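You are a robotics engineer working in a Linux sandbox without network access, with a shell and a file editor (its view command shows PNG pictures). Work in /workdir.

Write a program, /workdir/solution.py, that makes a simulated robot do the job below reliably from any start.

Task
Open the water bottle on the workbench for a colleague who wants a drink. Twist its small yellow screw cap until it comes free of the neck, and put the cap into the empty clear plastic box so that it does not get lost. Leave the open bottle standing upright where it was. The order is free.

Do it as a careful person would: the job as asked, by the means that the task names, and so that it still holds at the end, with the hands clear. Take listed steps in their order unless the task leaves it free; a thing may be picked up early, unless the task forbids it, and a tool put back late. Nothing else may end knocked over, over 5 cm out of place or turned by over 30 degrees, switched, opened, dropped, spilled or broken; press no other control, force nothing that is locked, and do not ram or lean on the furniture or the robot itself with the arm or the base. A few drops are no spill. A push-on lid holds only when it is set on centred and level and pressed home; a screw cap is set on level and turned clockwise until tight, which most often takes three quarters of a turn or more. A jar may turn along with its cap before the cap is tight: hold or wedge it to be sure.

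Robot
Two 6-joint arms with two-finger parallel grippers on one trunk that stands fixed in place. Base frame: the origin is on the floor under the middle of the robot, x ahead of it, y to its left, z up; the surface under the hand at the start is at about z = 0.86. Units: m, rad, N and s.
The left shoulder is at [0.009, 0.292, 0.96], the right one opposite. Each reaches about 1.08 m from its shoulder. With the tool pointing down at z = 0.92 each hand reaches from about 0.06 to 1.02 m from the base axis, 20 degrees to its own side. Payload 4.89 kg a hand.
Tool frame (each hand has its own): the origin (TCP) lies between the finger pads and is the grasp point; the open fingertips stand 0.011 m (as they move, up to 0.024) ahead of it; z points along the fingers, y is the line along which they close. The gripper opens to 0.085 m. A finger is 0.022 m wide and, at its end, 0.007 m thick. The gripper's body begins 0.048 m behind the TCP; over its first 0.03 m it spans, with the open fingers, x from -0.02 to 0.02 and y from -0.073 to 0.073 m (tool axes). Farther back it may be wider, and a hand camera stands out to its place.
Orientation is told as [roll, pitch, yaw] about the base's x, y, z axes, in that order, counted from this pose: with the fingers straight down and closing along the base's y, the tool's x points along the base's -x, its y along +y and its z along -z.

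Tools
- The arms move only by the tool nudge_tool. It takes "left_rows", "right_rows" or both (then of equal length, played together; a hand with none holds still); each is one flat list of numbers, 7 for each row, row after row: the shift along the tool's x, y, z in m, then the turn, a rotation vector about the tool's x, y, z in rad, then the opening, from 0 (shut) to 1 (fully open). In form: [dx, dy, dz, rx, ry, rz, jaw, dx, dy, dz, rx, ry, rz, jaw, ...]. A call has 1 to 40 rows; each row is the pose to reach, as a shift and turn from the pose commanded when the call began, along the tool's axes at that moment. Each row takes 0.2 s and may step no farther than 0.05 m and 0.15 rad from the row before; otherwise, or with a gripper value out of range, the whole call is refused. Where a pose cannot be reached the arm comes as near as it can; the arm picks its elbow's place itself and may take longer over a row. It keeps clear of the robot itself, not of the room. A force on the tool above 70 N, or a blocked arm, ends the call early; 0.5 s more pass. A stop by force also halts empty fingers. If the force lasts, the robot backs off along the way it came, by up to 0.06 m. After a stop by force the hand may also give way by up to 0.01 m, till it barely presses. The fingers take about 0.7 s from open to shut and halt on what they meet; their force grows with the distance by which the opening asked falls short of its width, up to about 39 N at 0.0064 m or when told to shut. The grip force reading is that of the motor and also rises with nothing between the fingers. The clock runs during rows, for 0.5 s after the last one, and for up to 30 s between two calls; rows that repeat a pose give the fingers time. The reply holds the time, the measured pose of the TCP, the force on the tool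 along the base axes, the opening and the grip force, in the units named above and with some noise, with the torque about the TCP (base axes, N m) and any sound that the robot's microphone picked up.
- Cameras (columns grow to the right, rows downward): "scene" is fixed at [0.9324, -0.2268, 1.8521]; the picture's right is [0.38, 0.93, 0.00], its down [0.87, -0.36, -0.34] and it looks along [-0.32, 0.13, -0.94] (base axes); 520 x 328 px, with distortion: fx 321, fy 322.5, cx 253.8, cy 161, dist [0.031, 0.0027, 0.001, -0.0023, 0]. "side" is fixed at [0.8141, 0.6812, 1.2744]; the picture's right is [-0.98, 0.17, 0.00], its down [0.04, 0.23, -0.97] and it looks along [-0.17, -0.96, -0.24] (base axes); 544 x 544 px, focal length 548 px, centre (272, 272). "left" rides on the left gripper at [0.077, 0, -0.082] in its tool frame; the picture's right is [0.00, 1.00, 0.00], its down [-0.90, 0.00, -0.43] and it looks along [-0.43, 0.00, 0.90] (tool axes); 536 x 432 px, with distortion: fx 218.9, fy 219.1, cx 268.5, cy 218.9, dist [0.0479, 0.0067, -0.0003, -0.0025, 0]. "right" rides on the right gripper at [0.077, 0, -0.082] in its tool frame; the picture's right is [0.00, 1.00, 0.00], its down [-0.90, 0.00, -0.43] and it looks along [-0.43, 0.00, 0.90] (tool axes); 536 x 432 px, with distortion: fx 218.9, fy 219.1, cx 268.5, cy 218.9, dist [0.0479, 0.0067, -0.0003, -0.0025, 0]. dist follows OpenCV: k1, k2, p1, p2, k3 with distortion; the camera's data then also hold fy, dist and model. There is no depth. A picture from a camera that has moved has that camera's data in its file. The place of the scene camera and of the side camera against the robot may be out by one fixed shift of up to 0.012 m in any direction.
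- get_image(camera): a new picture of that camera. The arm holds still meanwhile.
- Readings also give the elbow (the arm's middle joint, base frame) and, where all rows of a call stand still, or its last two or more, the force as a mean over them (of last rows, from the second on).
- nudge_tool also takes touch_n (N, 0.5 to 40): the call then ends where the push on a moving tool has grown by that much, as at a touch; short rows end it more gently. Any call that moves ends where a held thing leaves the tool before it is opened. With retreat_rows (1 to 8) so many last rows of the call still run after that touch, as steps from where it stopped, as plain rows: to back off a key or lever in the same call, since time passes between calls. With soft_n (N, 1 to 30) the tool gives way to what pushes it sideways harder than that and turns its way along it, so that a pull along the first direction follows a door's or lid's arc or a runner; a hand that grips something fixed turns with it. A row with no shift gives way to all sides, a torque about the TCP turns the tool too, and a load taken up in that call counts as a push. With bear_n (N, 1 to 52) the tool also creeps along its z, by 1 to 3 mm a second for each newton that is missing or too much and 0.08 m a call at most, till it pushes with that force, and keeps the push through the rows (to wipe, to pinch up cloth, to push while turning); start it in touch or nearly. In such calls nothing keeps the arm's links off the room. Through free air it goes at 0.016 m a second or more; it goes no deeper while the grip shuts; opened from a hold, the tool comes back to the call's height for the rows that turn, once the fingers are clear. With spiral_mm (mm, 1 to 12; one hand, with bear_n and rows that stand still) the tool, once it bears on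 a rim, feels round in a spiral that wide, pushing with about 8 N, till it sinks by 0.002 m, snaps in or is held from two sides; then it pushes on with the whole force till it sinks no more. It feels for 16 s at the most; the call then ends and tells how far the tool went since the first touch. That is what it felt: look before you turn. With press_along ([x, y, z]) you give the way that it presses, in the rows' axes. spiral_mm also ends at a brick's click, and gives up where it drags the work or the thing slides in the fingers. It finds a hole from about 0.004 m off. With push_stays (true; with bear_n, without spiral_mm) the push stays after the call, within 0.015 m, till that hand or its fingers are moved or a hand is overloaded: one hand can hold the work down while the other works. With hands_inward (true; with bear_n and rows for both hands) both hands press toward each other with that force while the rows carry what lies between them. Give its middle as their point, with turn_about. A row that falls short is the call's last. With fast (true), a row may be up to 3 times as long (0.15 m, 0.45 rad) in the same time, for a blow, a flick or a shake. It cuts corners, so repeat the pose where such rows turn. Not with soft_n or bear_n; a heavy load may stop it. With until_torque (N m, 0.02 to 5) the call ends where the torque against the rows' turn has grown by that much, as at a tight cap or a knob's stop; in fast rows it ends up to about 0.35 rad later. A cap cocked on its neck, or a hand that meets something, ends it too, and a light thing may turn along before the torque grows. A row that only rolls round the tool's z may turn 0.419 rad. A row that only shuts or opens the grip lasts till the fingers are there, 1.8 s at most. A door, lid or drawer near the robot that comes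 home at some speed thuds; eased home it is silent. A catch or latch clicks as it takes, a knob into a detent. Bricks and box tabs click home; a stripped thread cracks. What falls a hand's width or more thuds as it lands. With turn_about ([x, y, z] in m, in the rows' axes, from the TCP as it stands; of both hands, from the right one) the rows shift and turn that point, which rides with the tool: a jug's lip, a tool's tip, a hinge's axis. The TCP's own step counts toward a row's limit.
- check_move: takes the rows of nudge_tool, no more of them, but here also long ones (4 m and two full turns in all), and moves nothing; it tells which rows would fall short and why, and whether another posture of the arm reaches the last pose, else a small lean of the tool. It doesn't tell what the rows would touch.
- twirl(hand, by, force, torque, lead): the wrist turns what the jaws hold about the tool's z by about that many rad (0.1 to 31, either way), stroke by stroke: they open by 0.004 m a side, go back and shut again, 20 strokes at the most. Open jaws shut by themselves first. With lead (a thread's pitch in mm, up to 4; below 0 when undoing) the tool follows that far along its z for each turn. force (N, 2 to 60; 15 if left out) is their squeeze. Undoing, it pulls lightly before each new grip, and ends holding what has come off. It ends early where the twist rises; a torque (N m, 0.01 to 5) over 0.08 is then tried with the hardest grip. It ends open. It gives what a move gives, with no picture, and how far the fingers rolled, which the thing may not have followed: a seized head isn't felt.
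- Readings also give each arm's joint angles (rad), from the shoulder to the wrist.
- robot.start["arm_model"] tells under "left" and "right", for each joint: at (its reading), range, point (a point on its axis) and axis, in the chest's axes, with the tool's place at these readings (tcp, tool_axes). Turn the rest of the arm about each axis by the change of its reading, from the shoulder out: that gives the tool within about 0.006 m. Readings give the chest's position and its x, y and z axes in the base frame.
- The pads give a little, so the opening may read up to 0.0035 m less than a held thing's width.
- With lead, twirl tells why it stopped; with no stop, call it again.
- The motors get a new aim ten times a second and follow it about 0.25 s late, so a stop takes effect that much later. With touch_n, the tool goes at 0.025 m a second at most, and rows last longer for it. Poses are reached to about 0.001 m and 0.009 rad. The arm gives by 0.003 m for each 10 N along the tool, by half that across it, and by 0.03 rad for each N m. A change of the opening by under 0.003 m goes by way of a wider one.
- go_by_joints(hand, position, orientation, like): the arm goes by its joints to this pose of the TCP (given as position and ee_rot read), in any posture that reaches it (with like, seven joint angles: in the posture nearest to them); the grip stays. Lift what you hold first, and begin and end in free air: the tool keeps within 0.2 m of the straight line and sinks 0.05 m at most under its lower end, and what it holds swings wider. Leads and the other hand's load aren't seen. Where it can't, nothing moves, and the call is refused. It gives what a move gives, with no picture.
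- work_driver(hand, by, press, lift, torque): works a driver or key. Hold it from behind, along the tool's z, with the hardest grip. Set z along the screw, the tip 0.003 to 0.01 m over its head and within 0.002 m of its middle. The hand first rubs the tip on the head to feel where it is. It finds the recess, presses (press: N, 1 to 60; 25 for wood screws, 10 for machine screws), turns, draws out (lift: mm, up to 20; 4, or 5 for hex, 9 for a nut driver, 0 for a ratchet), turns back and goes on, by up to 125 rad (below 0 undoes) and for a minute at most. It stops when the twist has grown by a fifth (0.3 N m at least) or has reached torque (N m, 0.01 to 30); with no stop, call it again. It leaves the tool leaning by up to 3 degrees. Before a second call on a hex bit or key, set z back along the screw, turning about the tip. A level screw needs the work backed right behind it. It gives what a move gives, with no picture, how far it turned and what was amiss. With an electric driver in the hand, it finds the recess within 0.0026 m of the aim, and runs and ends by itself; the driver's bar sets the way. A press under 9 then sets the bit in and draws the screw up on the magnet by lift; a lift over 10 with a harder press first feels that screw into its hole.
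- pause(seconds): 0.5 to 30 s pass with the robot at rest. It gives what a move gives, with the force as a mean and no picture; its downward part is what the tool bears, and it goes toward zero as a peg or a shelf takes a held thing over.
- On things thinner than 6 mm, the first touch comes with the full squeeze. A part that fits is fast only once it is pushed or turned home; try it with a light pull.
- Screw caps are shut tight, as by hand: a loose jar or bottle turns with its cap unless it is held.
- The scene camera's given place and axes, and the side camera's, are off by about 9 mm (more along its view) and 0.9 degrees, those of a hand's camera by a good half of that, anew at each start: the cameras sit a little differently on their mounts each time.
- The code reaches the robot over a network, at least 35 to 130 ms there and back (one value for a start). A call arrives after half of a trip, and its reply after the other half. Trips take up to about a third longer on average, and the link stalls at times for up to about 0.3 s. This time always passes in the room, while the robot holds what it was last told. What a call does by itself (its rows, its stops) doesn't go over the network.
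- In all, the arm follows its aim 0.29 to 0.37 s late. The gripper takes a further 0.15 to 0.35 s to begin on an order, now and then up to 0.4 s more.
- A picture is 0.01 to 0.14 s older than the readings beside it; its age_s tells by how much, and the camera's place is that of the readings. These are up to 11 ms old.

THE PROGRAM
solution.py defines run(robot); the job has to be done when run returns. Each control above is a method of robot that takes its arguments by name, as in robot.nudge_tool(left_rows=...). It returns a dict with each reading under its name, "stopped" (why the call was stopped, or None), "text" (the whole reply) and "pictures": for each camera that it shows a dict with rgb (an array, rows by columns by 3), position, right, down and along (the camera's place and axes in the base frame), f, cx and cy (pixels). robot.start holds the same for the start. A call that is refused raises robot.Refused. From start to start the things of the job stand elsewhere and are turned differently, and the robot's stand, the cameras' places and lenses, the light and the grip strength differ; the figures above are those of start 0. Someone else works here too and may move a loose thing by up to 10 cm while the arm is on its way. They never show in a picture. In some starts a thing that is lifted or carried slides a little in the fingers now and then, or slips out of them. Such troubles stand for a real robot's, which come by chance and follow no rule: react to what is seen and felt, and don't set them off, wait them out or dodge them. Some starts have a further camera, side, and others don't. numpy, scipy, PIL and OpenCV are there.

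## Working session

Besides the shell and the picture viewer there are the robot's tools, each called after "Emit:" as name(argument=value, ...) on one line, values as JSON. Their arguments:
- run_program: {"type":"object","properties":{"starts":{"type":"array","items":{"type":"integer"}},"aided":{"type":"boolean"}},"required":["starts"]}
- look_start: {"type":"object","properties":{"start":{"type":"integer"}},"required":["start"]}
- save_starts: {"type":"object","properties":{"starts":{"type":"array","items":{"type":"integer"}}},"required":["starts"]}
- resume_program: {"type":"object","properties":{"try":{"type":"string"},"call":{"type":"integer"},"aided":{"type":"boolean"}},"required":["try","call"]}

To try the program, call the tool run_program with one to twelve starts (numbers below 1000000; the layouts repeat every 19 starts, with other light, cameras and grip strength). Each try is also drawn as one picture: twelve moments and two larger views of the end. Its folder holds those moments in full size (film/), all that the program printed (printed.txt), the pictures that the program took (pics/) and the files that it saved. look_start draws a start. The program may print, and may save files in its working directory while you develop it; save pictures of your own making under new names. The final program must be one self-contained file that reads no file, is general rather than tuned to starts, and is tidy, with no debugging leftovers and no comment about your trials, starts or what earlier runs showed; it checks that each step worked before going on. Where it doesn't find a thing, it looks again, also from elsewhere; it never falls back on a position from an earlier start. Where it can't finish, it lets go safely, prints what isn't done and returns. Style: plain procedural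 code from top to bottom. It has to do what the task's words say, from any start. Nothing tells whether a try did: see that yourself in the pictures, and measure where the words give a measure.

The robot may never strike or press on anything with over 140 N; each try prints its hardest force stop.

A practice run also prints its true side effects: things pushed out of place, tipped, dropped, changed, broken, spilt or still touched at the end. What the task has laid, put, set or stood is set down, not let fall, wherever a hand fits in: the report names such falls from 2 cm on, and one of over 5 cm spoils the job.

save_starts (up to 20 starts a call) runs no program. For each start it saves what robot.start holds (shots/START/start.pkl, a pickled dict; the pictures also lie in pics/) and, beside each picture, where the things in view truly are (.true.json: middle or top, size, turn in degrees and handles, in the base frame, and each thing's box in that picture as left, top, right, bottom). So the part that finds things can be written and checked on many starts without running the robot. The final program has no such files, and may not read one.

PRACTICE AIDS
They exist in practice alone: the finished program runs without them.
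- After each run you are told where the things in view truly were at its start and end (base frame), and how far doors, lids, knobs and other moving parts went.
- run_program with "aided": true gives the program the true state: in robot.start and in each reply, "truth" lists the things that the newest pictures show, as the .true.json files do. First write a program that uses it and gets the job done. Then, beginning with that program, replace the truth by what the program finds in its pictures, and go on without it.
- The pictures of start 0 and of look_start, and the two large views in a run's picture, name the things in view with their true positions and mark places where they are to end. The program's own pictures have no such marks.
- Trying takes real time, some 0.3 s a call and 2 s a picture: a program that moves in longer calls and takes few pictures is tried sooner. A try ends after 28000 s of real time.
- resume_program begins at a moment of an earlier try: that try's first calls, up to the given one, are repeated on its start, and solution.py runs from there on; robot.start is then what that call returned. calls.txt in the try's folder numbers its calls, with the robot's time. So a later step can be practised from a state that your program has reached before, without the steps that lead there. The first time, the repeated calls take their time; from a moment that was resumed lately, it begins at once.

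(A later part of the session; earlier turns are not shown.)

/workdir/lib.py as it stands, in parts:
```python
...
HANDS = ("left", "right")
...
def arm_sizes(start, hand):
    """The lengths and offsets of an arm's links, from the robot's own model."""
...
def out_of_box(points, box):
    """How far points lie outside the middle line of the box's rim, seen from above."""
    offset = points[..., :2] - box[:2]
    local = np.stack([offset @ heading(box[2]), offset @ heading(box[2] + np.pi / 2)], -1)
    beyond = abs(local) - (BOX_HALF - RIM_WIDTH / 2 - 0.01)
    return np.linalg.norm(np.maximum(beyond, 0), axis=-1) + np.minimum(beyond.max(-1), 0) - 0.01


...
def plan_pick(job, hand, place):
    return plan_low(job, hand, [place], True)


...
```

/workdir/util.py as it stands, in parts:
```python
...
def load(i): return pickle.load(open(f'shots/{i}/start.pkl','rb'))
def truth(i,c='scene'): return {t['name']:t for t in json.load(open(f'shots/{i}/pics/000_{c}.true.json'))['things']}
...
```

```bash
cd /workdir && cat brief.sh dev.py util.py mont.py; sh brief.sh runs/023_start13 220 | tail -70; ls runs/023_start13 runs/023_start13/pics | head -60
```

```text
# short view of a run's log
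grep -v "look \[\|plan_hold\|set_jaw.*0.0850\|box_moved" $1/log.txt | sed -e 's/stopped in row \([0-9]*\).*asked;[^p]*pose now l* */touch row \1 /' -e 's/\]\], \[0\.[0-9]*, .*\]\]\]/]] ../' -e 's/  */ /g' | cut -c1-${2:-125}


# ---- DEV ONLY
import functools, time
np.set_printoptions(precision=4, suppress=True, linewidth=200)
_LOG = open("log.txt", "w")
def _short(v):
    if isinstance(v, dict): return "job" if "robot" in v else "pic"
    if isinstance(v, (list, tuple)): return "[" + ", ".join(_short(x) for x in v[:4]) + "]"
    if isinstance(v, (float, np.floating)): return "%.4f" % v
    return str(v)[:110]
_J = {}
def _wrap(name, f, enter):
    @functools.wraps(f)
    def g(*a, **k):
        if a and isinstance(a[0], dict) and "robot" in a[0]: _J["job"] = a[0]
        if enter: print(">", name, _short(a[1:]), file=_LOG, flush=True)
        r = f(*a, **k)
        extra = ""
        now = _J["job"]["now"] if _J else {}
        if name in ("move", "set_jaw"):
            h = a[1]; extra = " pos %s F %s open %s" % (now[h + "_position"], now[h + "_force"], now[h + "_opening"])
        if name in ("gauge_cap","gauge_camera"): extra = " bottle %s shift %s" % (a[0]["bottle"], a[0]["camera shift"][a[1]])
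        if name == "unscrew": extra = ""
        print("t=%s" % now.get("t"), name, _short(a[1:2]) if name in ("move","look") else _short(a[1:3]) if name=="set_jaw" else "", k or "", "->", _short(r), extra, file=_LOG, flush=True)
        return r
    return g
for _n in "move set_jaw look cap_sightings box_sighting choose_twister plan_hold collar_seen gauge_camera gauge_cap box_moved set_down".split(): globals()[_n] = _wrap(_n, globals()[_n], False)
for _n in "find_bottle find_box take_hold shift_bottle grip_lying_cap leave_bottle unscrew pick_up lay_aside put_in_box find_loose_cap let_go".split(): globals()[_n] = _wrap(_n, globals()[_n], True)
_run = run
def run(robot):
    class R:
        start = robot.start; Refused = robot.Refused
        def __getattr__(s, n):
            f = getattr(robot, n)
            def g(**k):
                r = f(**k)
                rest = [l for l in r["text"].split("\n") if not l.startswith(("left_", "right_", "chest", "t:", "taken")) and "joints allow" not in l and "force on the tool changed" not in l]
                if rest: print("   !", n, rest, [r.get(h + q) for h in HANDS for q in ("_force", "_opening")], file=_LOG, flush=True)
                return r
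            return g
    _run(R())
    _LOG.flush()
import pickle,json,numpy as np,cv2
def load(i): return pickle.load(open(f'shots/{i}/start.pkl','rb'))
def truth(i,c='scene'): return {t['name']:t for t in json.load(open(f'shots/{i}/pics/000_{c}.true.json'))['things']}
def project(p,P):
    P=np.asarray(P,float)-p['position']
    R=np.array([p['right'],p['down'],p['along']])
    c=P@R.T
    x=c[...,0]/c[...,2];y=c[...,1]/c[...,2]
    k1,k2,p1,p2,k3=p.get('dist',np.zeros(5))
    r=x*x+y*y;g=1+r*(k1+r*(k2+r*k3))
    return np.stack([(x*g+2*p1*x*y+p2*(r+2*x*x))*p['f']+p['cx'],(y*g+p1*(r+2*y*y)+2*p2*x*y)*p.get('fy',p['f'])+p['cy']],-1)
def rect(p,z,x0,x1,y0,y1,st):
    X,Y=np.meshgrid(np.arange(x1,x0,-st),np.arange(y1,y0,-st),indexing='ij')
    uv=project(p,np.stack([X,Y,X*0+z],-1)).astype(np.float32)
    return cv2.remap(p['rgb'][:,:,::-1].copy(),uv[...,0],uv[...,1],cv2.INTER_LINEAR)
def pic(path):
    j=json.load(open(path[:-4]+'.json')); 
    p={k:(np.array(v) if isinstance(v,list) else v) for k,v in j.items()}
    p['rgb']=cv2.imread(path)[:,:,::-1].copy(); return p
import sys,cv2,numpy as np
cols=int(sys.argv[1]);w=int(sys.argv[2]);ims=[]
for f in sys.argv[3:]:
    im=cv2.imread(f);s=w/im.shape[1];im=cv2.resize(im,None,fx=s,fy=s,interpolation=cv2.INTER_AREA if s<1 else cv2.INTER_CUBIC)
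    cv2.putText(im,f.split('/')[1][-12:]+' '+f.split('/')[-1][:-4],(3,14),0,0.45,(0,255,0),1);ims.append(im)
h=max(i.shape[0] for i in ims)
ims=[cv2.copyMakeBorder(i,0,h-i.shape[0],0,w-i.shape[1],0) for i in ims]
while len(ims)%cols: ims.append(ims[0]*0)
cv2.imwrite('m1.png',np.vstack([np.hstack(ims[i:i+cols]) for i in range(0,len(ims),cols)]))
t=160.8 find_loose_cap -> None 
t=160.8 choose_twister -> right 
t=166.6 move [right] -> None pos [0.5782, -0.1589, 1.1379] F [-0.6, 0.1, -0.5] open 0.0575
t=167.8 move [right] -> None pos [0.5786, -0.1605, 1.1358] F [-0.7, 0.0, -0.1] open 0.0575
t=167.8 cap_sightings -> [[0.3722, [ 0.6647 -0.2299]] .. 
t=171.5 move [right] -> None pos [0.5778, -0.161, 1.1356] F [0.7, 0.6, 0.5] open 0.0575
t=171.5 cap_sightings -> [[0.3751, [ 0.5129 -0.24 ]] .. 
t=175.4 move [right] -> None pos [0.5791, -0.1599, 1.1353] F [-0.4, 0.6, -0.2] open 0.0575
t=175.4 cap_sightings -> [[0.3957, [ 0.5987 -0.1794]] .. 
t=179.2 move [right] -> None pos [0.5787, -0.1585, 1.1362] F [0.1, 0.6, 0.3] open 0.0575
t=179.2 cap_sightings -> [[0.3440, [ 0.7098 -0.1708]] .. 
t=181.7 move [right] -> None pos [0.5785, -0.1606, 1.1358] F [-0.3, -0.2, 0.0] open 0.0575
t=181.7 cap_sightings -> [[0.4071, [ 0.7339 -0.1665]] .. 
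t=188.0 move [right] -> None pos [0.5773, -0.1604, 1.1361] F [-0.1, 0.1, 0.3] open 0.0575
t=188.0 cap_sightings -> [[0.3581, [ 0.544 -0.2471]] .. 
> find_bottle [[]]
t=188.0 cap_sightings -> [[0.4036, [ 0.967 -0.2395]] .. 
t=188.0 cap_sightings -> [[0.4005, [0.6942 0.0436]]] 
t=188.0 cap_sightings -> [[0.3583, [ 0.544 -0.2471]] .. 
t=192.6 move [right] -> None pos [0.3834, -0.5008, 1.2691] F [-0.5, 0.6, 0.1] open 0.0575
t=193.8 move [right] -> None pos [0.3797, -0.4996, 1.27] F [-0.8, 1.0, 0.7] open 0.0575
t=193.8 cap_sightings -> [[0.9131, [ 0.6006 -0.1507]] .. 
t=193.8 find_bottle -> None 
t=193.8 choose_twister -> right 
t=199.9 move [right] -> None pos [0.599, -0.1518, 1.1388] F [0.3, 0.3, -0.3] open 0.0575
t=201.1 move [right] -> None pos [0.5992, -0.1509, 1.136] F [0.2, 0.1, -0.4] open 0.0575
t=201.1 cap_sightings -> [[0.3989, [ 0.6792 -0.225 ]] .. 
t=204.8 move [right] -> None pos [0.6005, -0.1488, 1.1333] F [0.5, 0.6, 0.1] open 0.0575
t=206.0 move [right] -> None pos [0.6005, -0.1512, 1.1351] F [-0.6, -1.0, 0.0] open 0.0575
t=206.0 cap_sightings -> [[0.3641, [ 0.623 -0.2357]] .. 
t=210.0 move [right] -> None pos [0.6017, -0.1507, 1.137] F [0.0, -0.5, 0.0] open 0.0575
t=210.0 cap_sightings -> [[0.3845, [ 0.7236 -0.1782]] .. 
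t=213.8 move [right] -> None pos [0.5994, -0.1498, 1.1358] F [-0.3, -0.5, 0.2] open 0.0575
t=213.8 cap_sightings -> [[0.3354, [ 0.7223 -0.1658]] .. 
t=216.3 move [right] -> None pos [0.6006, -0.1519, 1.1371] F [0.1, 0.4, 0.0] open 0.0575
t=216.3 cap_sightings -> [[0.4275, [ 0.7471 -0.1618]] .. 
t=222.8 move [right] -> None pos [0.601, -0.1504, 1.1356] F [0.2, 0.6, 0.3] open 0.0575
t=222.8 cap_sightings -> [[0.3590, [ 0.6548 -0.2422]] .. 
> find_bottle [[[ 0.6006 -0.1507]]]
t=222.8 cap_sightings -> [[0.4652, [ 0.6757 -0.2502]] .. 
t=222.8 cap_sightings -> [[0.4043, [0.694 0.0436]]] 
t=222.8 cap_sightings -> [[0.3568, [ 0.6547 -0.2423]] .. 
t=227.4 move [right] -> None pos [0.3783, -0.5006, 1.2696] F [0.3, 0.4, 0.2] open 0.0575
t=227.4 cap_sightings -> [[0.9099, [ 0.6007 -0.1507]] .. 
t=230.9 move [left] -> None pos [0.5053, 0.098, 1.2966] F [0.4, 1.1, -0.8] open 0.0851
t=232.0 move [left] -> None pos [0.4989, 0.1001, 1.3008] F [-0.1, 0.1, -0.2] open 0.0851
t=232.0 cap_sightings -> [[0.4078, [ 0.5517 -0.0561]] .. 
t=234.6 move [left] -> None pos [0.7169, 0.0988, 1.2512] F [-1.0, -0.2, 1.0] open 0.0851
t=235.7 move [left] -> None pos [0.7201, 0.1013, 1.2496] F [-0.1, -0.4, 0.0] open 0.0851
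t=235.7 cap_sightings -> [[0.4738, [ 0.8081 -0.1004]] .. 
t=239.6 move [left] -> None pos [0.7212, 0.1002, 1.2509] F [0.4, -0.6, -0.3] open 0.0851
t=239.6 cap_sightings -> [] 
t=246.2 move [left] -> None pos [0.7202, 0.1011, 1.2486] F [0.2, 1.0, 0.1] open 0.0851
t=246.2 cap_sightings -> [[0.4441, [ 0.851 -0.0751]] .. 
t=250.5 move [left] -> None pos [0.3815, 0.4954, 1.2675] F [-0.1, -0.1, -0.3] open 0.0851
t=251.7 move [left] -> None pos [0.3811, 0.502, 1.2702] F [0.1, -0.1, 0.2] open 0.0851
t=255.0 move [right] -> None pos [0.5011, -0.0988, 1.3006] F [0.1, 0.9, -0.4] open 0.0575
t=255.0 cap_sightings -> [[0.4748, [ 0.7608 -0.2017]] .. 
t=257.6 move [right] -> None pos [0.722, -0.0995, 1.2512] F [-0.1, 0.8, 1.0] open 0.0575
t=258.7 move [right] -> None pos [0.719, -0.0998, 1.2498] F [0.2, -0.6, 0.0] open 0.0575
t=258.7 cap_sightings -> [[0.5289, [ 0.9038 -0.4921]] .. 
t=262.7 move [right] -> None pos [0.7197, -0.1006, 1.2485] F [0.4, 0.4, 0.2] open 0.0575
t=262.7 cap_sightings -> [[0.4896, [ 0.8538 -0.1683]] .. 
t=269.2 move [right] -> None pos [0.7197, -0.0983, 1.2493] F [0.6, -0.6, -0.1] open 0.0575
t=269.2 cap_sightings -> [[0.4789, [ 0.8493 -0.2264]] .. 
t=273.6 move [right] -> None pos [0.3793, -0.4987, 1.2705] F [0.4, 0.6, 0.0] open 0.0575
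> let_go []
t=275.1 set_jaw [left, 0.0580] -> 0.0585 pos [0.3811, 0.502, 1.2703] F [-0.3, 0.7, -0.7] open 0.0585
t=276.1 set_jaw [right, 0.0580] -> 0.0575 pos [0.3794, -0.4987, 1.2706] F [-0.5, 1.8, 1.4] open 0.0575
t=276.1 let_go -> None 
runs/023_start13:
calls.txt
film
film.png
log.txt
pics
printed.txt
solution.py

runs/023_start13/pics:
000_left.json
000_left.png
000_right.json
000_right.png
000_scene.json
000_scene.png
000_side.json
000_side.png
001_scene.json
001_scene.png
002_scene.json
002_scene.png
006_right.json
006_right.png
008_right.json
008_right.png
012_right.json
012_right.png
015_right.json
015_right.png
017_right.json
017_right.png
021_left.json
021_left.png
022_scene.json
022_scene.png
023_right.json
023_right.png
025_right.json
025_right.png
028_right.json
028_right.png
031_right.json
031_right.png
050_left.json
050_left.png
056_scene.json
056_scene.png
061_right.json
061_right.png
062_right.json
062_right.png
063_right.json
063_right.png
064_scene.json
064_scene.png
065_left.json
065_left.png
066_right.json
066_right.png
```

```bash
cd /workdir && sh brief.sh runs/022_start1 220 | tail -40; ls runs/022_start1/pics; sh brief.sh runs/022_start2 220 | tail -40; ls runs/022_start2/pics
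```

```text
t=52.8 move [left] {'touch_n': 6} -> None pos [0.6878, -0.0113, 1.0873] F [-0.2, 0.8, -0.4] open 0.048
t=54.9 set_jaw [left, 0] -> 0.0312 pos [0.6877, -0.0114, 1.0874] F [-0.6, 0.6, 0.8] open 0.0312
 ! twirl ['fingers rolled: -5.76', 'strokes: 3', 'stopped: it has come off its thread and is still held'] [[0.3, -0.5, 0.8], 0.0312, [0.3, 0.0, -0.1], 0.059]
t=80.2 set_jaw [left, 0] -> 0.0312 pos [0.687, -0.0111, 1.0956] F [0.0, 0.4, 0.0] open 0.0312
t=83.0 move [left] {'touch_n': 8} -> None pos [0.6872, -0.0108, 1.1356] F [0.8, 0.6, -0.3] open 0.0312
t=83.0 unscrew -> None 
> leave_bottle []
t=84.8 set_jaw [right, 0.0670] -> 0.0669 pos [0.6832, -0.0133, 0.9732] F [-0.7, -0.5, -0.5] open 0.0669
t=88.3 move [right] -> None pos [0.6176, -0.049, 1.0069] F [-0.2, -0.2, -0.3] open 0.0847
t=88.3 collar_seen -> True 
t=90.8 move [right] -> None pos [0.5693, -0.0748, 1.1636] F [0.2, -0.3, 0.9] open 0.0847
t=90.8 leave_bottle -> True 
t=94.6 move [right] -> None pos [0.3817, -0.5008, 1.27] F [0.2, 0.3, 0.6] open 0.0847
t=94.6 box_sighting -> [1.0000, [0.9335 0.0403 1.5446]] 
> put_in_box [left]
 ! nudge_tool ['heard: thud'] [[-0.2, 0.4, -0.1], 0.0473, [-0.2, 0.0, 0.7], 0.0847]
INJECTED drop
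t=103.9 put_in_box -> False 
> find_loose_cap [left, []]
t=105.4 set_jaw [left, 0.0580] -> 0.0577 pos [0.8453, 0.0393, 1.0451] F [0.4, 0.2, -0.1] open 0.0577
t=105.4 cap_sightings -> [[0.6463, [0.8558 0.0204]]] 
t=105.4 box_sighting -> [0.7477, [0.9192 0.059 1.4835]] 
t=105.4 find_loose_cap -> [[0.8558 0.0204], False] 
> pick_up [[0.8558 0.0204], False]
t=105.4 pick_up -> None 
> find_loose_cap [left, [[0.8558 0.0204]]]
t=105.4 cap_sightings -> [[0.6457, [0.8558 0.0204]] .. 
t=105.4 box_sighting -> [0.7472, [0.9192 0.059 1.4835]] 
t=105.4 find_loose_cap -> [[0.8558 0.0204], False] 
> pick_up [[0.8558 0.0204], False]
t=105.4 pick_up -> None 
> find_loose_cap [left, [[0.8558 0.0204], [0.8558 0.0204]]]
t=105.4 cap_sightings -> [[0.6471, [0.8558 0.0204]] .. 
t=105.4 box_sighting -> [0.7479, [0.9192 0.059 1.4835]] 
t=105.4 find_loose_cap -> [[0.8558 0.0204], False] 
> let_go []
t=109.5 set_jaw [left, 0.0580] -> 0.0577 pos [0.8453, 0.0393, 1.0451] F [0.5, -0.1, 1.4] open 0.0577
t=111.0 set_jaw [right, 0.0580] -> 0.0581 pos [0.3819, -0.5011, 1.2699] F [0.9, -0.1, 0.6] open 0.0581
t=116.0 move [left] -> None pos [0.3812, 0.5, 1.271] F [0.0, -0.2, -0.7] open 0.0577
t=116.0 let_go -> None 
000_left.json
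000_left.png
000_right.json
000_right.png
000_scene.json
000_scene.png
000_side.json
000_side.png
001_scene.json
001_scene.png
002_scene.json
002_scene.png
006_left.json
006_left.png
008_left.json
008_left.png
011_left.json
011_left.png
013_left.json
013_left.png
016_left.json
016_left.png
020_right.json
020_right.png
021_scene.json
021_scene.png
022_left.json
022_left.png
025_left.json
025_left.png
028_left.json
028_left.png
031_left.json
031_left.png
050_right.json
050_right.png
054_scene.json
054_scene.png
059_left.json
059_left.png
060_left.json
060_left.png
061_left.json
061_left.png
t=83.5 move [right] -> None pos [0.4639, -0.1895, 1.0073] F [-0.8, 0.2, -1.0] open 0.0846
t=84.6 move [right] -> None pos [0.4674, -0.1902, 1.0089] F [0.8, 0.4, -1.4] open 0.0846
t=84.6 collar_seen -> True 
t=87.0 move [right] -> None pos [0.4112, -0.1858, 1.1635] F [1.0, -0.2, 0.1] open 0.0846
t=87.0 leave_bottle -> True 
t=91.3 move [right] -> None pos [0.3785, -0.4966, 1.2684] F [-0.4, 0.8, 0.3] open 0.0846
t=92.3 move [right] -> None pos [0.3806, -0.5007, 1.2698] F [0.1, -0.2, 1.0] open 0.0846
t=92.3 box_sighting -> [0.9620, [0.5557 0.0621 0.0611]] 
> put_in_box [left]
 ! nudge_tool ['heard: thud'] [[-0.7, 0.2, 0.4], 0.0473, [-0.6, 0.6, 0.5], 0.0846]
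INJECTED drop
t=98.3 put_in_box -> False 
> find_loose_cap [left, []]
t=99.8 set_jaw [left, 0.0580] -> 0.0581 pos [0.5364, -0.0096, 1.0309] F [0.7, 0.3, 0.2] open 0.0581
t=99.8 cap_sightings -> [[0.6817, [ 0.5525 -0.0287]] .. 
t=99.8 box_sighting -> [0.8343, [0.534 0.0498 0.0873]] 
t=99.8 find_loose_cap -> [[ 0.5525 -0.0287], False] 
> pick_up [[ 0.5525 -0.0287], False]
t=101.2 set_jaw [left, 0.0580] -> 0.0581 pos [0.5365, -0.0096, 1.0309] F [-0.8, 0.0, -0.2] open 0.0581
t=103.5 move [left] -> None pos [0.5537, -0.0282, 0.9859] F [-1.1, 0.0, 0.2] open 0.0581
t=103.5 box_sighting -> [0.7641, [0.5362 0.0479 0.0873]] 
t=103.5 cap_sightings -> [[0.5684, [ 0.5494 -0.0485]] .. 
t=103.5 pick_up -> left 
> find_loose_cap [left, [[ 0.5525 -0.0287]]]
t=103.5 cap_sightings -> [[0.5676, [ 0.5494 -0.0486]] .. 
t=103.5 cap_sightings -> [[0.9212, [ 0.5688 -0.0161]] .. 
t=103.5 box_sighting -> [0.3705, [0.5565 0.0642 0.1484]] 
t=103.5 find_loose_cap -> [[ 0.5688 -0.0161], False] 
> pick_up [[ 0.5688 -0.0161], False]
t=103.5 pick_up -> None 
> find_loose_cap [left, [[ 0.5525 -0.0287], [ 0.5688 -0.0161]]]
t=103.5 cap_sightings -> [[0.5674, [ 0.5494 -0.0486]] .. 
t=103.5 cap_sightings -> [[0.9222, [ 0.5687 -0.0161]] .. 
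t=103.5 box_sighting -> [0.3690, [0.5565 0.0642 0.1484]] 
t=103.5 find_loose_cap -> [[ 0.5687 -0.0161], False] 
> let_go []
t=105.8 set_jaw [left, 0.0580] -> 0.0581 pos [0.5536, -0.0281, 0.986] F [0.2, -0.3, -0.1] open 0.0581
t=107.3 set_jaw [right, 0.0580] -> 0.0581 pos [0.3807, -0.5007, 1.2698] F [-0.3, 0.3, 0.6] open 0.0581
t=111.8 move [left] -> None pos [0.3818, 0.5003, 1.2708] F [-0.6, 0.6, -0.3] open 0.0581
t=111.8 let_go -> None 
000_left.json
000_left.png
000_right.json
000_right.png
000_scene.json
000_scene.png
000_side.json
000_side.png
001_scene.json
001_scene.png
002_scene.json
002_scene.png
003_left.json
003_left.png
007_left.json
007_left.png
009_left.json
009_left.png
013_left.json
013_left.png
015_left.json
015_left.png
018_left.json
018_left.png
021_right.json
021_right.png
022_scene.json
022_scene.png
023_left.json
023_left.png
025_left.json
025_left.png
028_left.json
028_left.png
031_left.json
031_left.png
051_right.json
051_right.png
057_scene.json
057_scene.png
062_left.json
062_left.png
066_left.json
066_left.png
067_left.json
067_left.png
068_scene.json
068_scene.png
069_left.json
069_left.png
070_scene.json
070_scene.png
```

```bash
cd /workdir && python3 mont.py 3 536 runs/022_start1/pics/059_left.png runs/022_start2/pics/062_left.png runs/022_start2/pics/066_left.png runs/022_start2/pics/068_scene.png runs/023_start13/pics/061_right.png runs/023_start13/pics/064_scene.png; sh brief.sh runs/023_start13 220 | grep -n -A32 INJECTED
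```

```text
63:INJECTED drop
64-t=102.4 put_in_box -> False 
65-> find_loose_cap [right, []]
66-t=104.1 set_jaw [right, 0.0580] -> 0.0575 pos [0.6551, -0.1578, 1.0962] F [-0.2, 0.4, -1.3] open 0.0575
67-t=104.1 cap_sightings -> [[0.8748, [ 0.6283 -0.1549]] .. 
68-t=104.1 box_sighting -> [0.9850, [ 0.7404 -0.1596 1.6581]] 
69-t=104.1 find_loose_cap -> [[ 0.6283 -0.1549], True] 
70-> pick_up [[ 0.6283 -0.1549], True]
71-t=104.1 pick_up -> None 
72-> find_loose_cap [right, [[ 0.6283 -0.1549]]]
73-t=104.1 cap_sightings -> [[0.8738, [ 0.6283 -0.1548]] .. 
74-t=104.1 box_sighting -> [0.9849, [ 0.7404 -0.1596 1.6581]] 
75-t=104.1 find_loose_cap -> [[ 0.6283 -0.1548], True] 
76-> pick_up [[ 0.6283 -0.1548], True]
77-t=104.1 pick_up -> None 
78-> find_loose_cap [right, [[ 0.6283 -0.1549], [ 0.6283 -0.1548]]]
79-t=104.1 cap_sightings -> [[0.8732, [ 0.6283 -0.1548]] .. 
80-t=104.1 cap_sightings -> [[0.4217, [ 0.3401 -0.2848]] .. 
81-t=104.1 cap_sightings -> [] 
82-t=104.1 cap_sightings -> [[0.8735, [ 0.6283 -0.1547]] .. 
83-t=111.2 move [right] -> None pos [0.3776, -0.5012, 1.2696] F [0.4, -1.0, -0.3] open 0.0575
84-t=112.4 move [right] -> None pos [0.3805, -0.5001, 1.2708] F [-0.2, 0.3, 0.7] open 0.0575
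85-t=112.4 cap_sightings -> [[0.9198, [ 0.611 -0.1628]] .. 
86-t=115.9 move [left] -> None pos [0.5013, 0.0998, 1.3043] F [0.0, 0.1, 0.3] open 0.0851
87-t=117.1 move [left] -> None pos [0.4991, 0.0993, 1.3003] F [0.3, 0.3, -0.3] open 0.0851
88-t=117.1 cap_sightings -> [[0.8907, [ 0.6367 -0.1576]] .. 
89-t=119.6 move [left] -> None pos [0.7161, 0.101, 1.2504] F [0.4, -0.1, -0.2] open 0.0851
90-t=120.8 move [left] -> None pos [0.7202, 0.0998, 1.2484] F [-0.1, 0.0, 0.1] open 0.0851
91-t=120.8 cap_sightings -> [[0.8142, [ 0.6334 -0.1552]] .. 
92-t=124.7 move [left] -> None pos [0.7214, 0.098, 1.2489] F [0.2, 0.7, 0.3] open 0.0851
93-t=125.8 move [left] -> None pos [0.7201, 0.0997, 1.2501] F [0.1, 0.0, 0.0] open 0.0851
94-t=125.8 cap_sightings -> [[0.3459, [0.6774 0.9354]]] 
95-t=132.3 move [left] -> None pos [0.7208, 0.1007, 1.2504] F [-0.9, -0.3, 0.3] open 0.0851
```

View /workdir/m1.png

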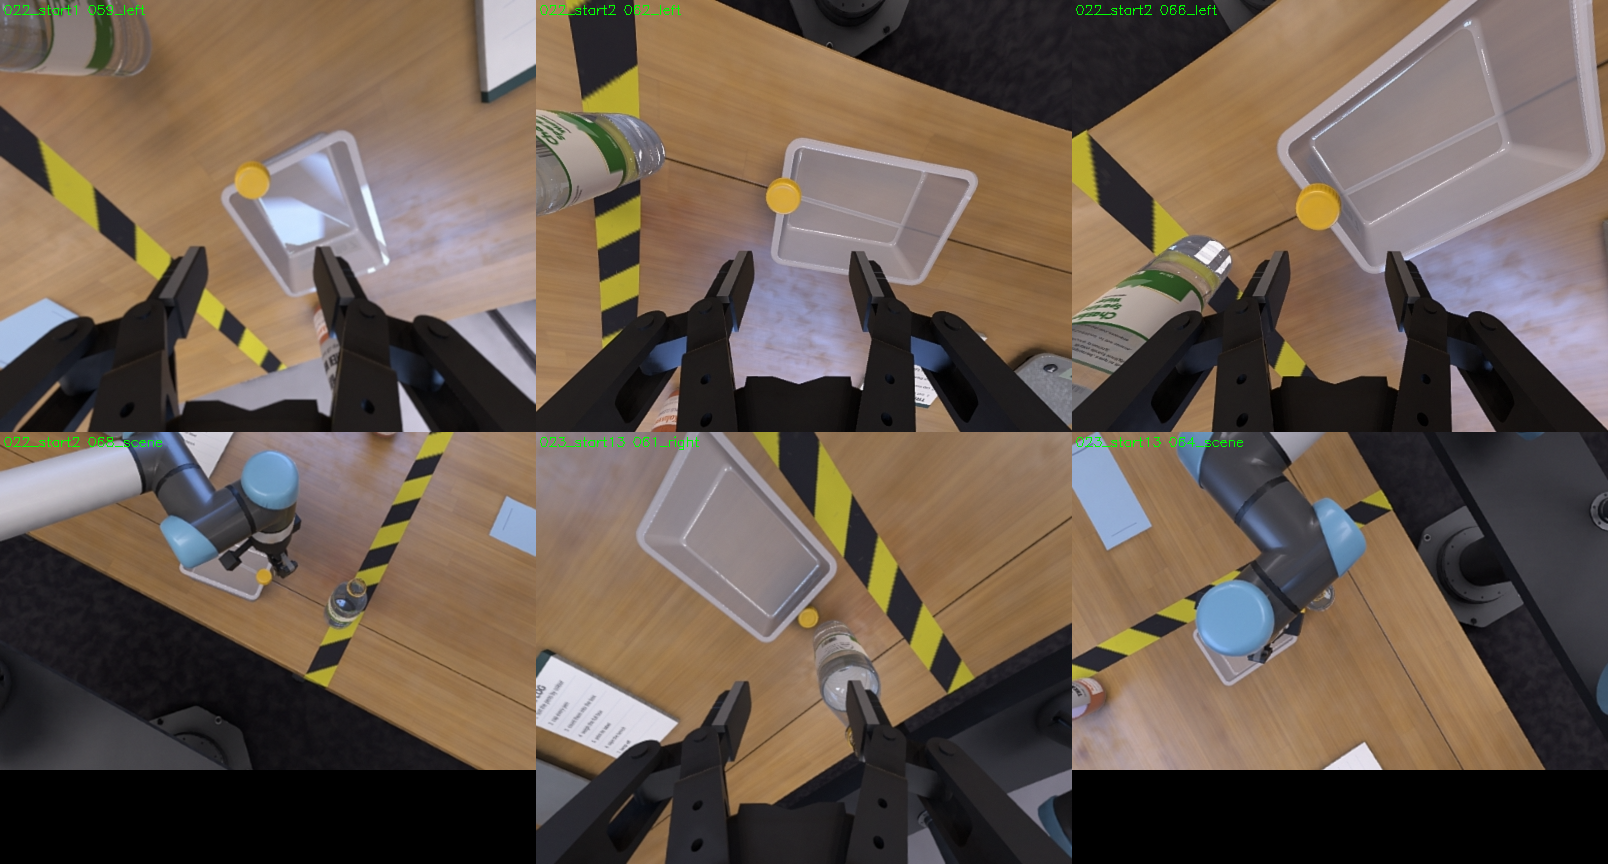

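```bash
cd /workdir && cat tmc.py; nproc; python3 - <<'E'
from util import *
import os
for i in range(19):
    t=truth(i)
    names=list(t)
    if i==0: print(t)
    print(i,[(n,np.round(v.get('middle',v.get('top')),3).tolist()) for n,v in t.items()])
E
```

```text
from util import load
from lib import *
import sys
from multiprocessing import Pool
np.set_printoptions(precision=3,suppress=True,linewidth=200)
s=load(0)
def one(k):
    r=np.random.default_rng(k)
    while 1:
        b=r.uniform([0.29,-0.22],[0.88,0.22]); x=r.uniform([0.48,-0.22,0],[1.0,0.26,np.pi])
        if np.linalg.norm(b-x[:2])>0.155 and x[0]>b[0]-0.1: break
    job=dict(now=s,arms={h:arm_sizes(s,h) for h in HANDS},bottle=b,box=x)
    try: tw=choose_twister(job)
    except Trouble: return 'nohands',b,x
    if not np.allclose(plan_hover(job['arms'][tw],b)[:2],b): return 'far',b,x
    if plan_put(job,tw): return 'ok',b,x
    return ('handover' if plan_put(job,other(tw)) else 'nobox'),b,x
R=Pool(4).map(one,range(int(sys.argv[1])))
from collections import Counter
print(Counter(r[0] for r in R))
for r in sorted(R,key=lambda r:r[0]):
    if r[0] not in('ok','handover'): print(*r)
2
{'water bottle': {'name': 'water bottle', 'centre': [0.841, -0.179, 0.966], 'size': [0.064, 0.064, 0.213], 'yaw': -14.0, 'tilt': 0, 'foot_top_z': [0.86, 1.073], 'box': [242, 219, 267, 248]}, 'lid': {'name': 'lid', 'centre': [0.841, -0.179, 1.07], 'size': [0.032, 0.032, 0.013], 'yaw': -14.0, 'tilt': 0, 'foot_top_z': [1.063, 1.076], 'box': [248, 220, 261, 234]}, 'plastic box': {'name': 'plastic box', 'centre': [0.913, -0.017, 0.893], 'size': [0.132, 0.174, 0.066], 'yaw': -30.0, 'tilt': 0, 'foot_top_z': [0.86, 0.926], 'box': [285, 209, 350, 265]}}Traceback (most recent call last):
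  File "<stdin>", line 7, in <module>
    return _wrapfunc(a, 'round', decimals=decimals, out=out)
    return _wrapit(obj, method, *args, **kwds)
    result = getattr(arr, method)(*args, **kwds)
TypeError: unsupported operand type(s) for *: 'NoneType' and 'float'
```

```bash
cd /workdir && sh build.sh final && cp solution.py final_v2.py && mkdir -p old/v2 && cp p0.py p1.py p2.py p3.py old/v2/ && cat > tdrop.py <<'E'
from util import load, truth
from lib import *
import lib, sys
from multiprocessing import Pool
np.set_printoptions(precision=3,suppress=True,linewidth=200)
def one(i):
    s=load(i); t=truth(i)
    b=np.array(t['water bottle']['centre'][:2]); x=np.array([*t['plastic box']['centre'][:2],np.radians(t['plastic box']['yaw'])])
    job=dict(now=s,arms={h:arm_sizes(s,h) for h in HANDS},bottle=b,box=x,holder=None)
    d=np.linalg.norm(x[:2]-b); u=(x[:2]-b)/d
    out=''
    for a in np.arange(0.05,d,0.01):
        p=b+a*u; o=out_of_box(p,x)
        if abs(o)<0.008: out+='r'; continue
        ok=any(plan_pick(job,h,p) for h in HANDS)
        out+=('.' if ok else 'X') if o>0 else (',' if ok else 'x')
    return i,b,x,round(d,3),out
for r in Pool(2).map(one,range(19)): print(*r)
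E
time python3 tdrop.py
```

```text
0 [ 0.841 -0.179] [ 0.913 -0.017 -0.524] 0.177 XXXXrrxxxx,,,
1 [ 0.687 -0.011] [0.922 0.058 1.518] 0.245 XXX......Xrr,xxxx,,,
2 [ 0.545 -0.199] [0.534 0.053 0.105] 0.252 XX..........r,xxx,,,,
3 [0.297 0.002] [ 0.913  0.097 -0.925] 0.623 ...............................................rr,xxxxx,,,
4 [ 0.515 -0.083] [ 0.866 -0.088 -1.937] 0.351 .....................rrxxxx,,,,
5 [ 0.598 -0.128] [ 0.935  0.03  -1.414] 0.372 X.....................Xrrxxxxx,,,
6 [ 0.516 -0.065] [ 0.728 -0.147  1.361] 0.227 X.......Xrrxxx,,,,
7 [0.594 0.02 ] [ 0.919 -0.173 -1.1  ] 0.378 X........................rrxxx,,,
8 [ 0.474 -0.148] [ 0.858 -0.13   0.908] 0.384 X......................rrrxxxxx,,,
9 [0.518 0.186] [ 0.611 -0.056 -0.96 ] 0.259 X............Xrrx,,,,
10 [0.644 0.044] [ 0.917 -0.151  0.663] 0.335 X...................r,xxxx,,,
11 [ 0.566 -0.123] [ 0.805 -0.185  0.925] 0.247 X........Xrr,xxx,,,,
12 [ 0.578 -0.072] [0.68  0.082 1.326] 0.185 XXXXXX.r,x,,,,
13 [ 0.579 -0.16 ] [ 0.746 -0.162 -1.501] 0.167 XXXrrxxx,,,,
14 [ 0.54  -0.124] [ 0.702 -0.114 -0.89 ] 0.162 Xrrxxxxx,,,,
15 [ 0.547 -0.081] [ 0.887 -0.04  -2.164] 0.342 X..................rr,xxxxx,,,
16 [ 0.509 -0.164] [0.509 0.243 0.785] 0.407 X.........................rrrxxx,,,,
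17 [ 0.736 -0.122] [ 0.969 -0.004 -1.588] 0.261 XXX........rr,xxxxxxxx
18 [0.508 0.195] [ 0.987  0.091 -3.072] 0.49 ....................................Xrrxxxx,,
real	0m10.391s
user	0m19.048s
sys	0m0.457s
```

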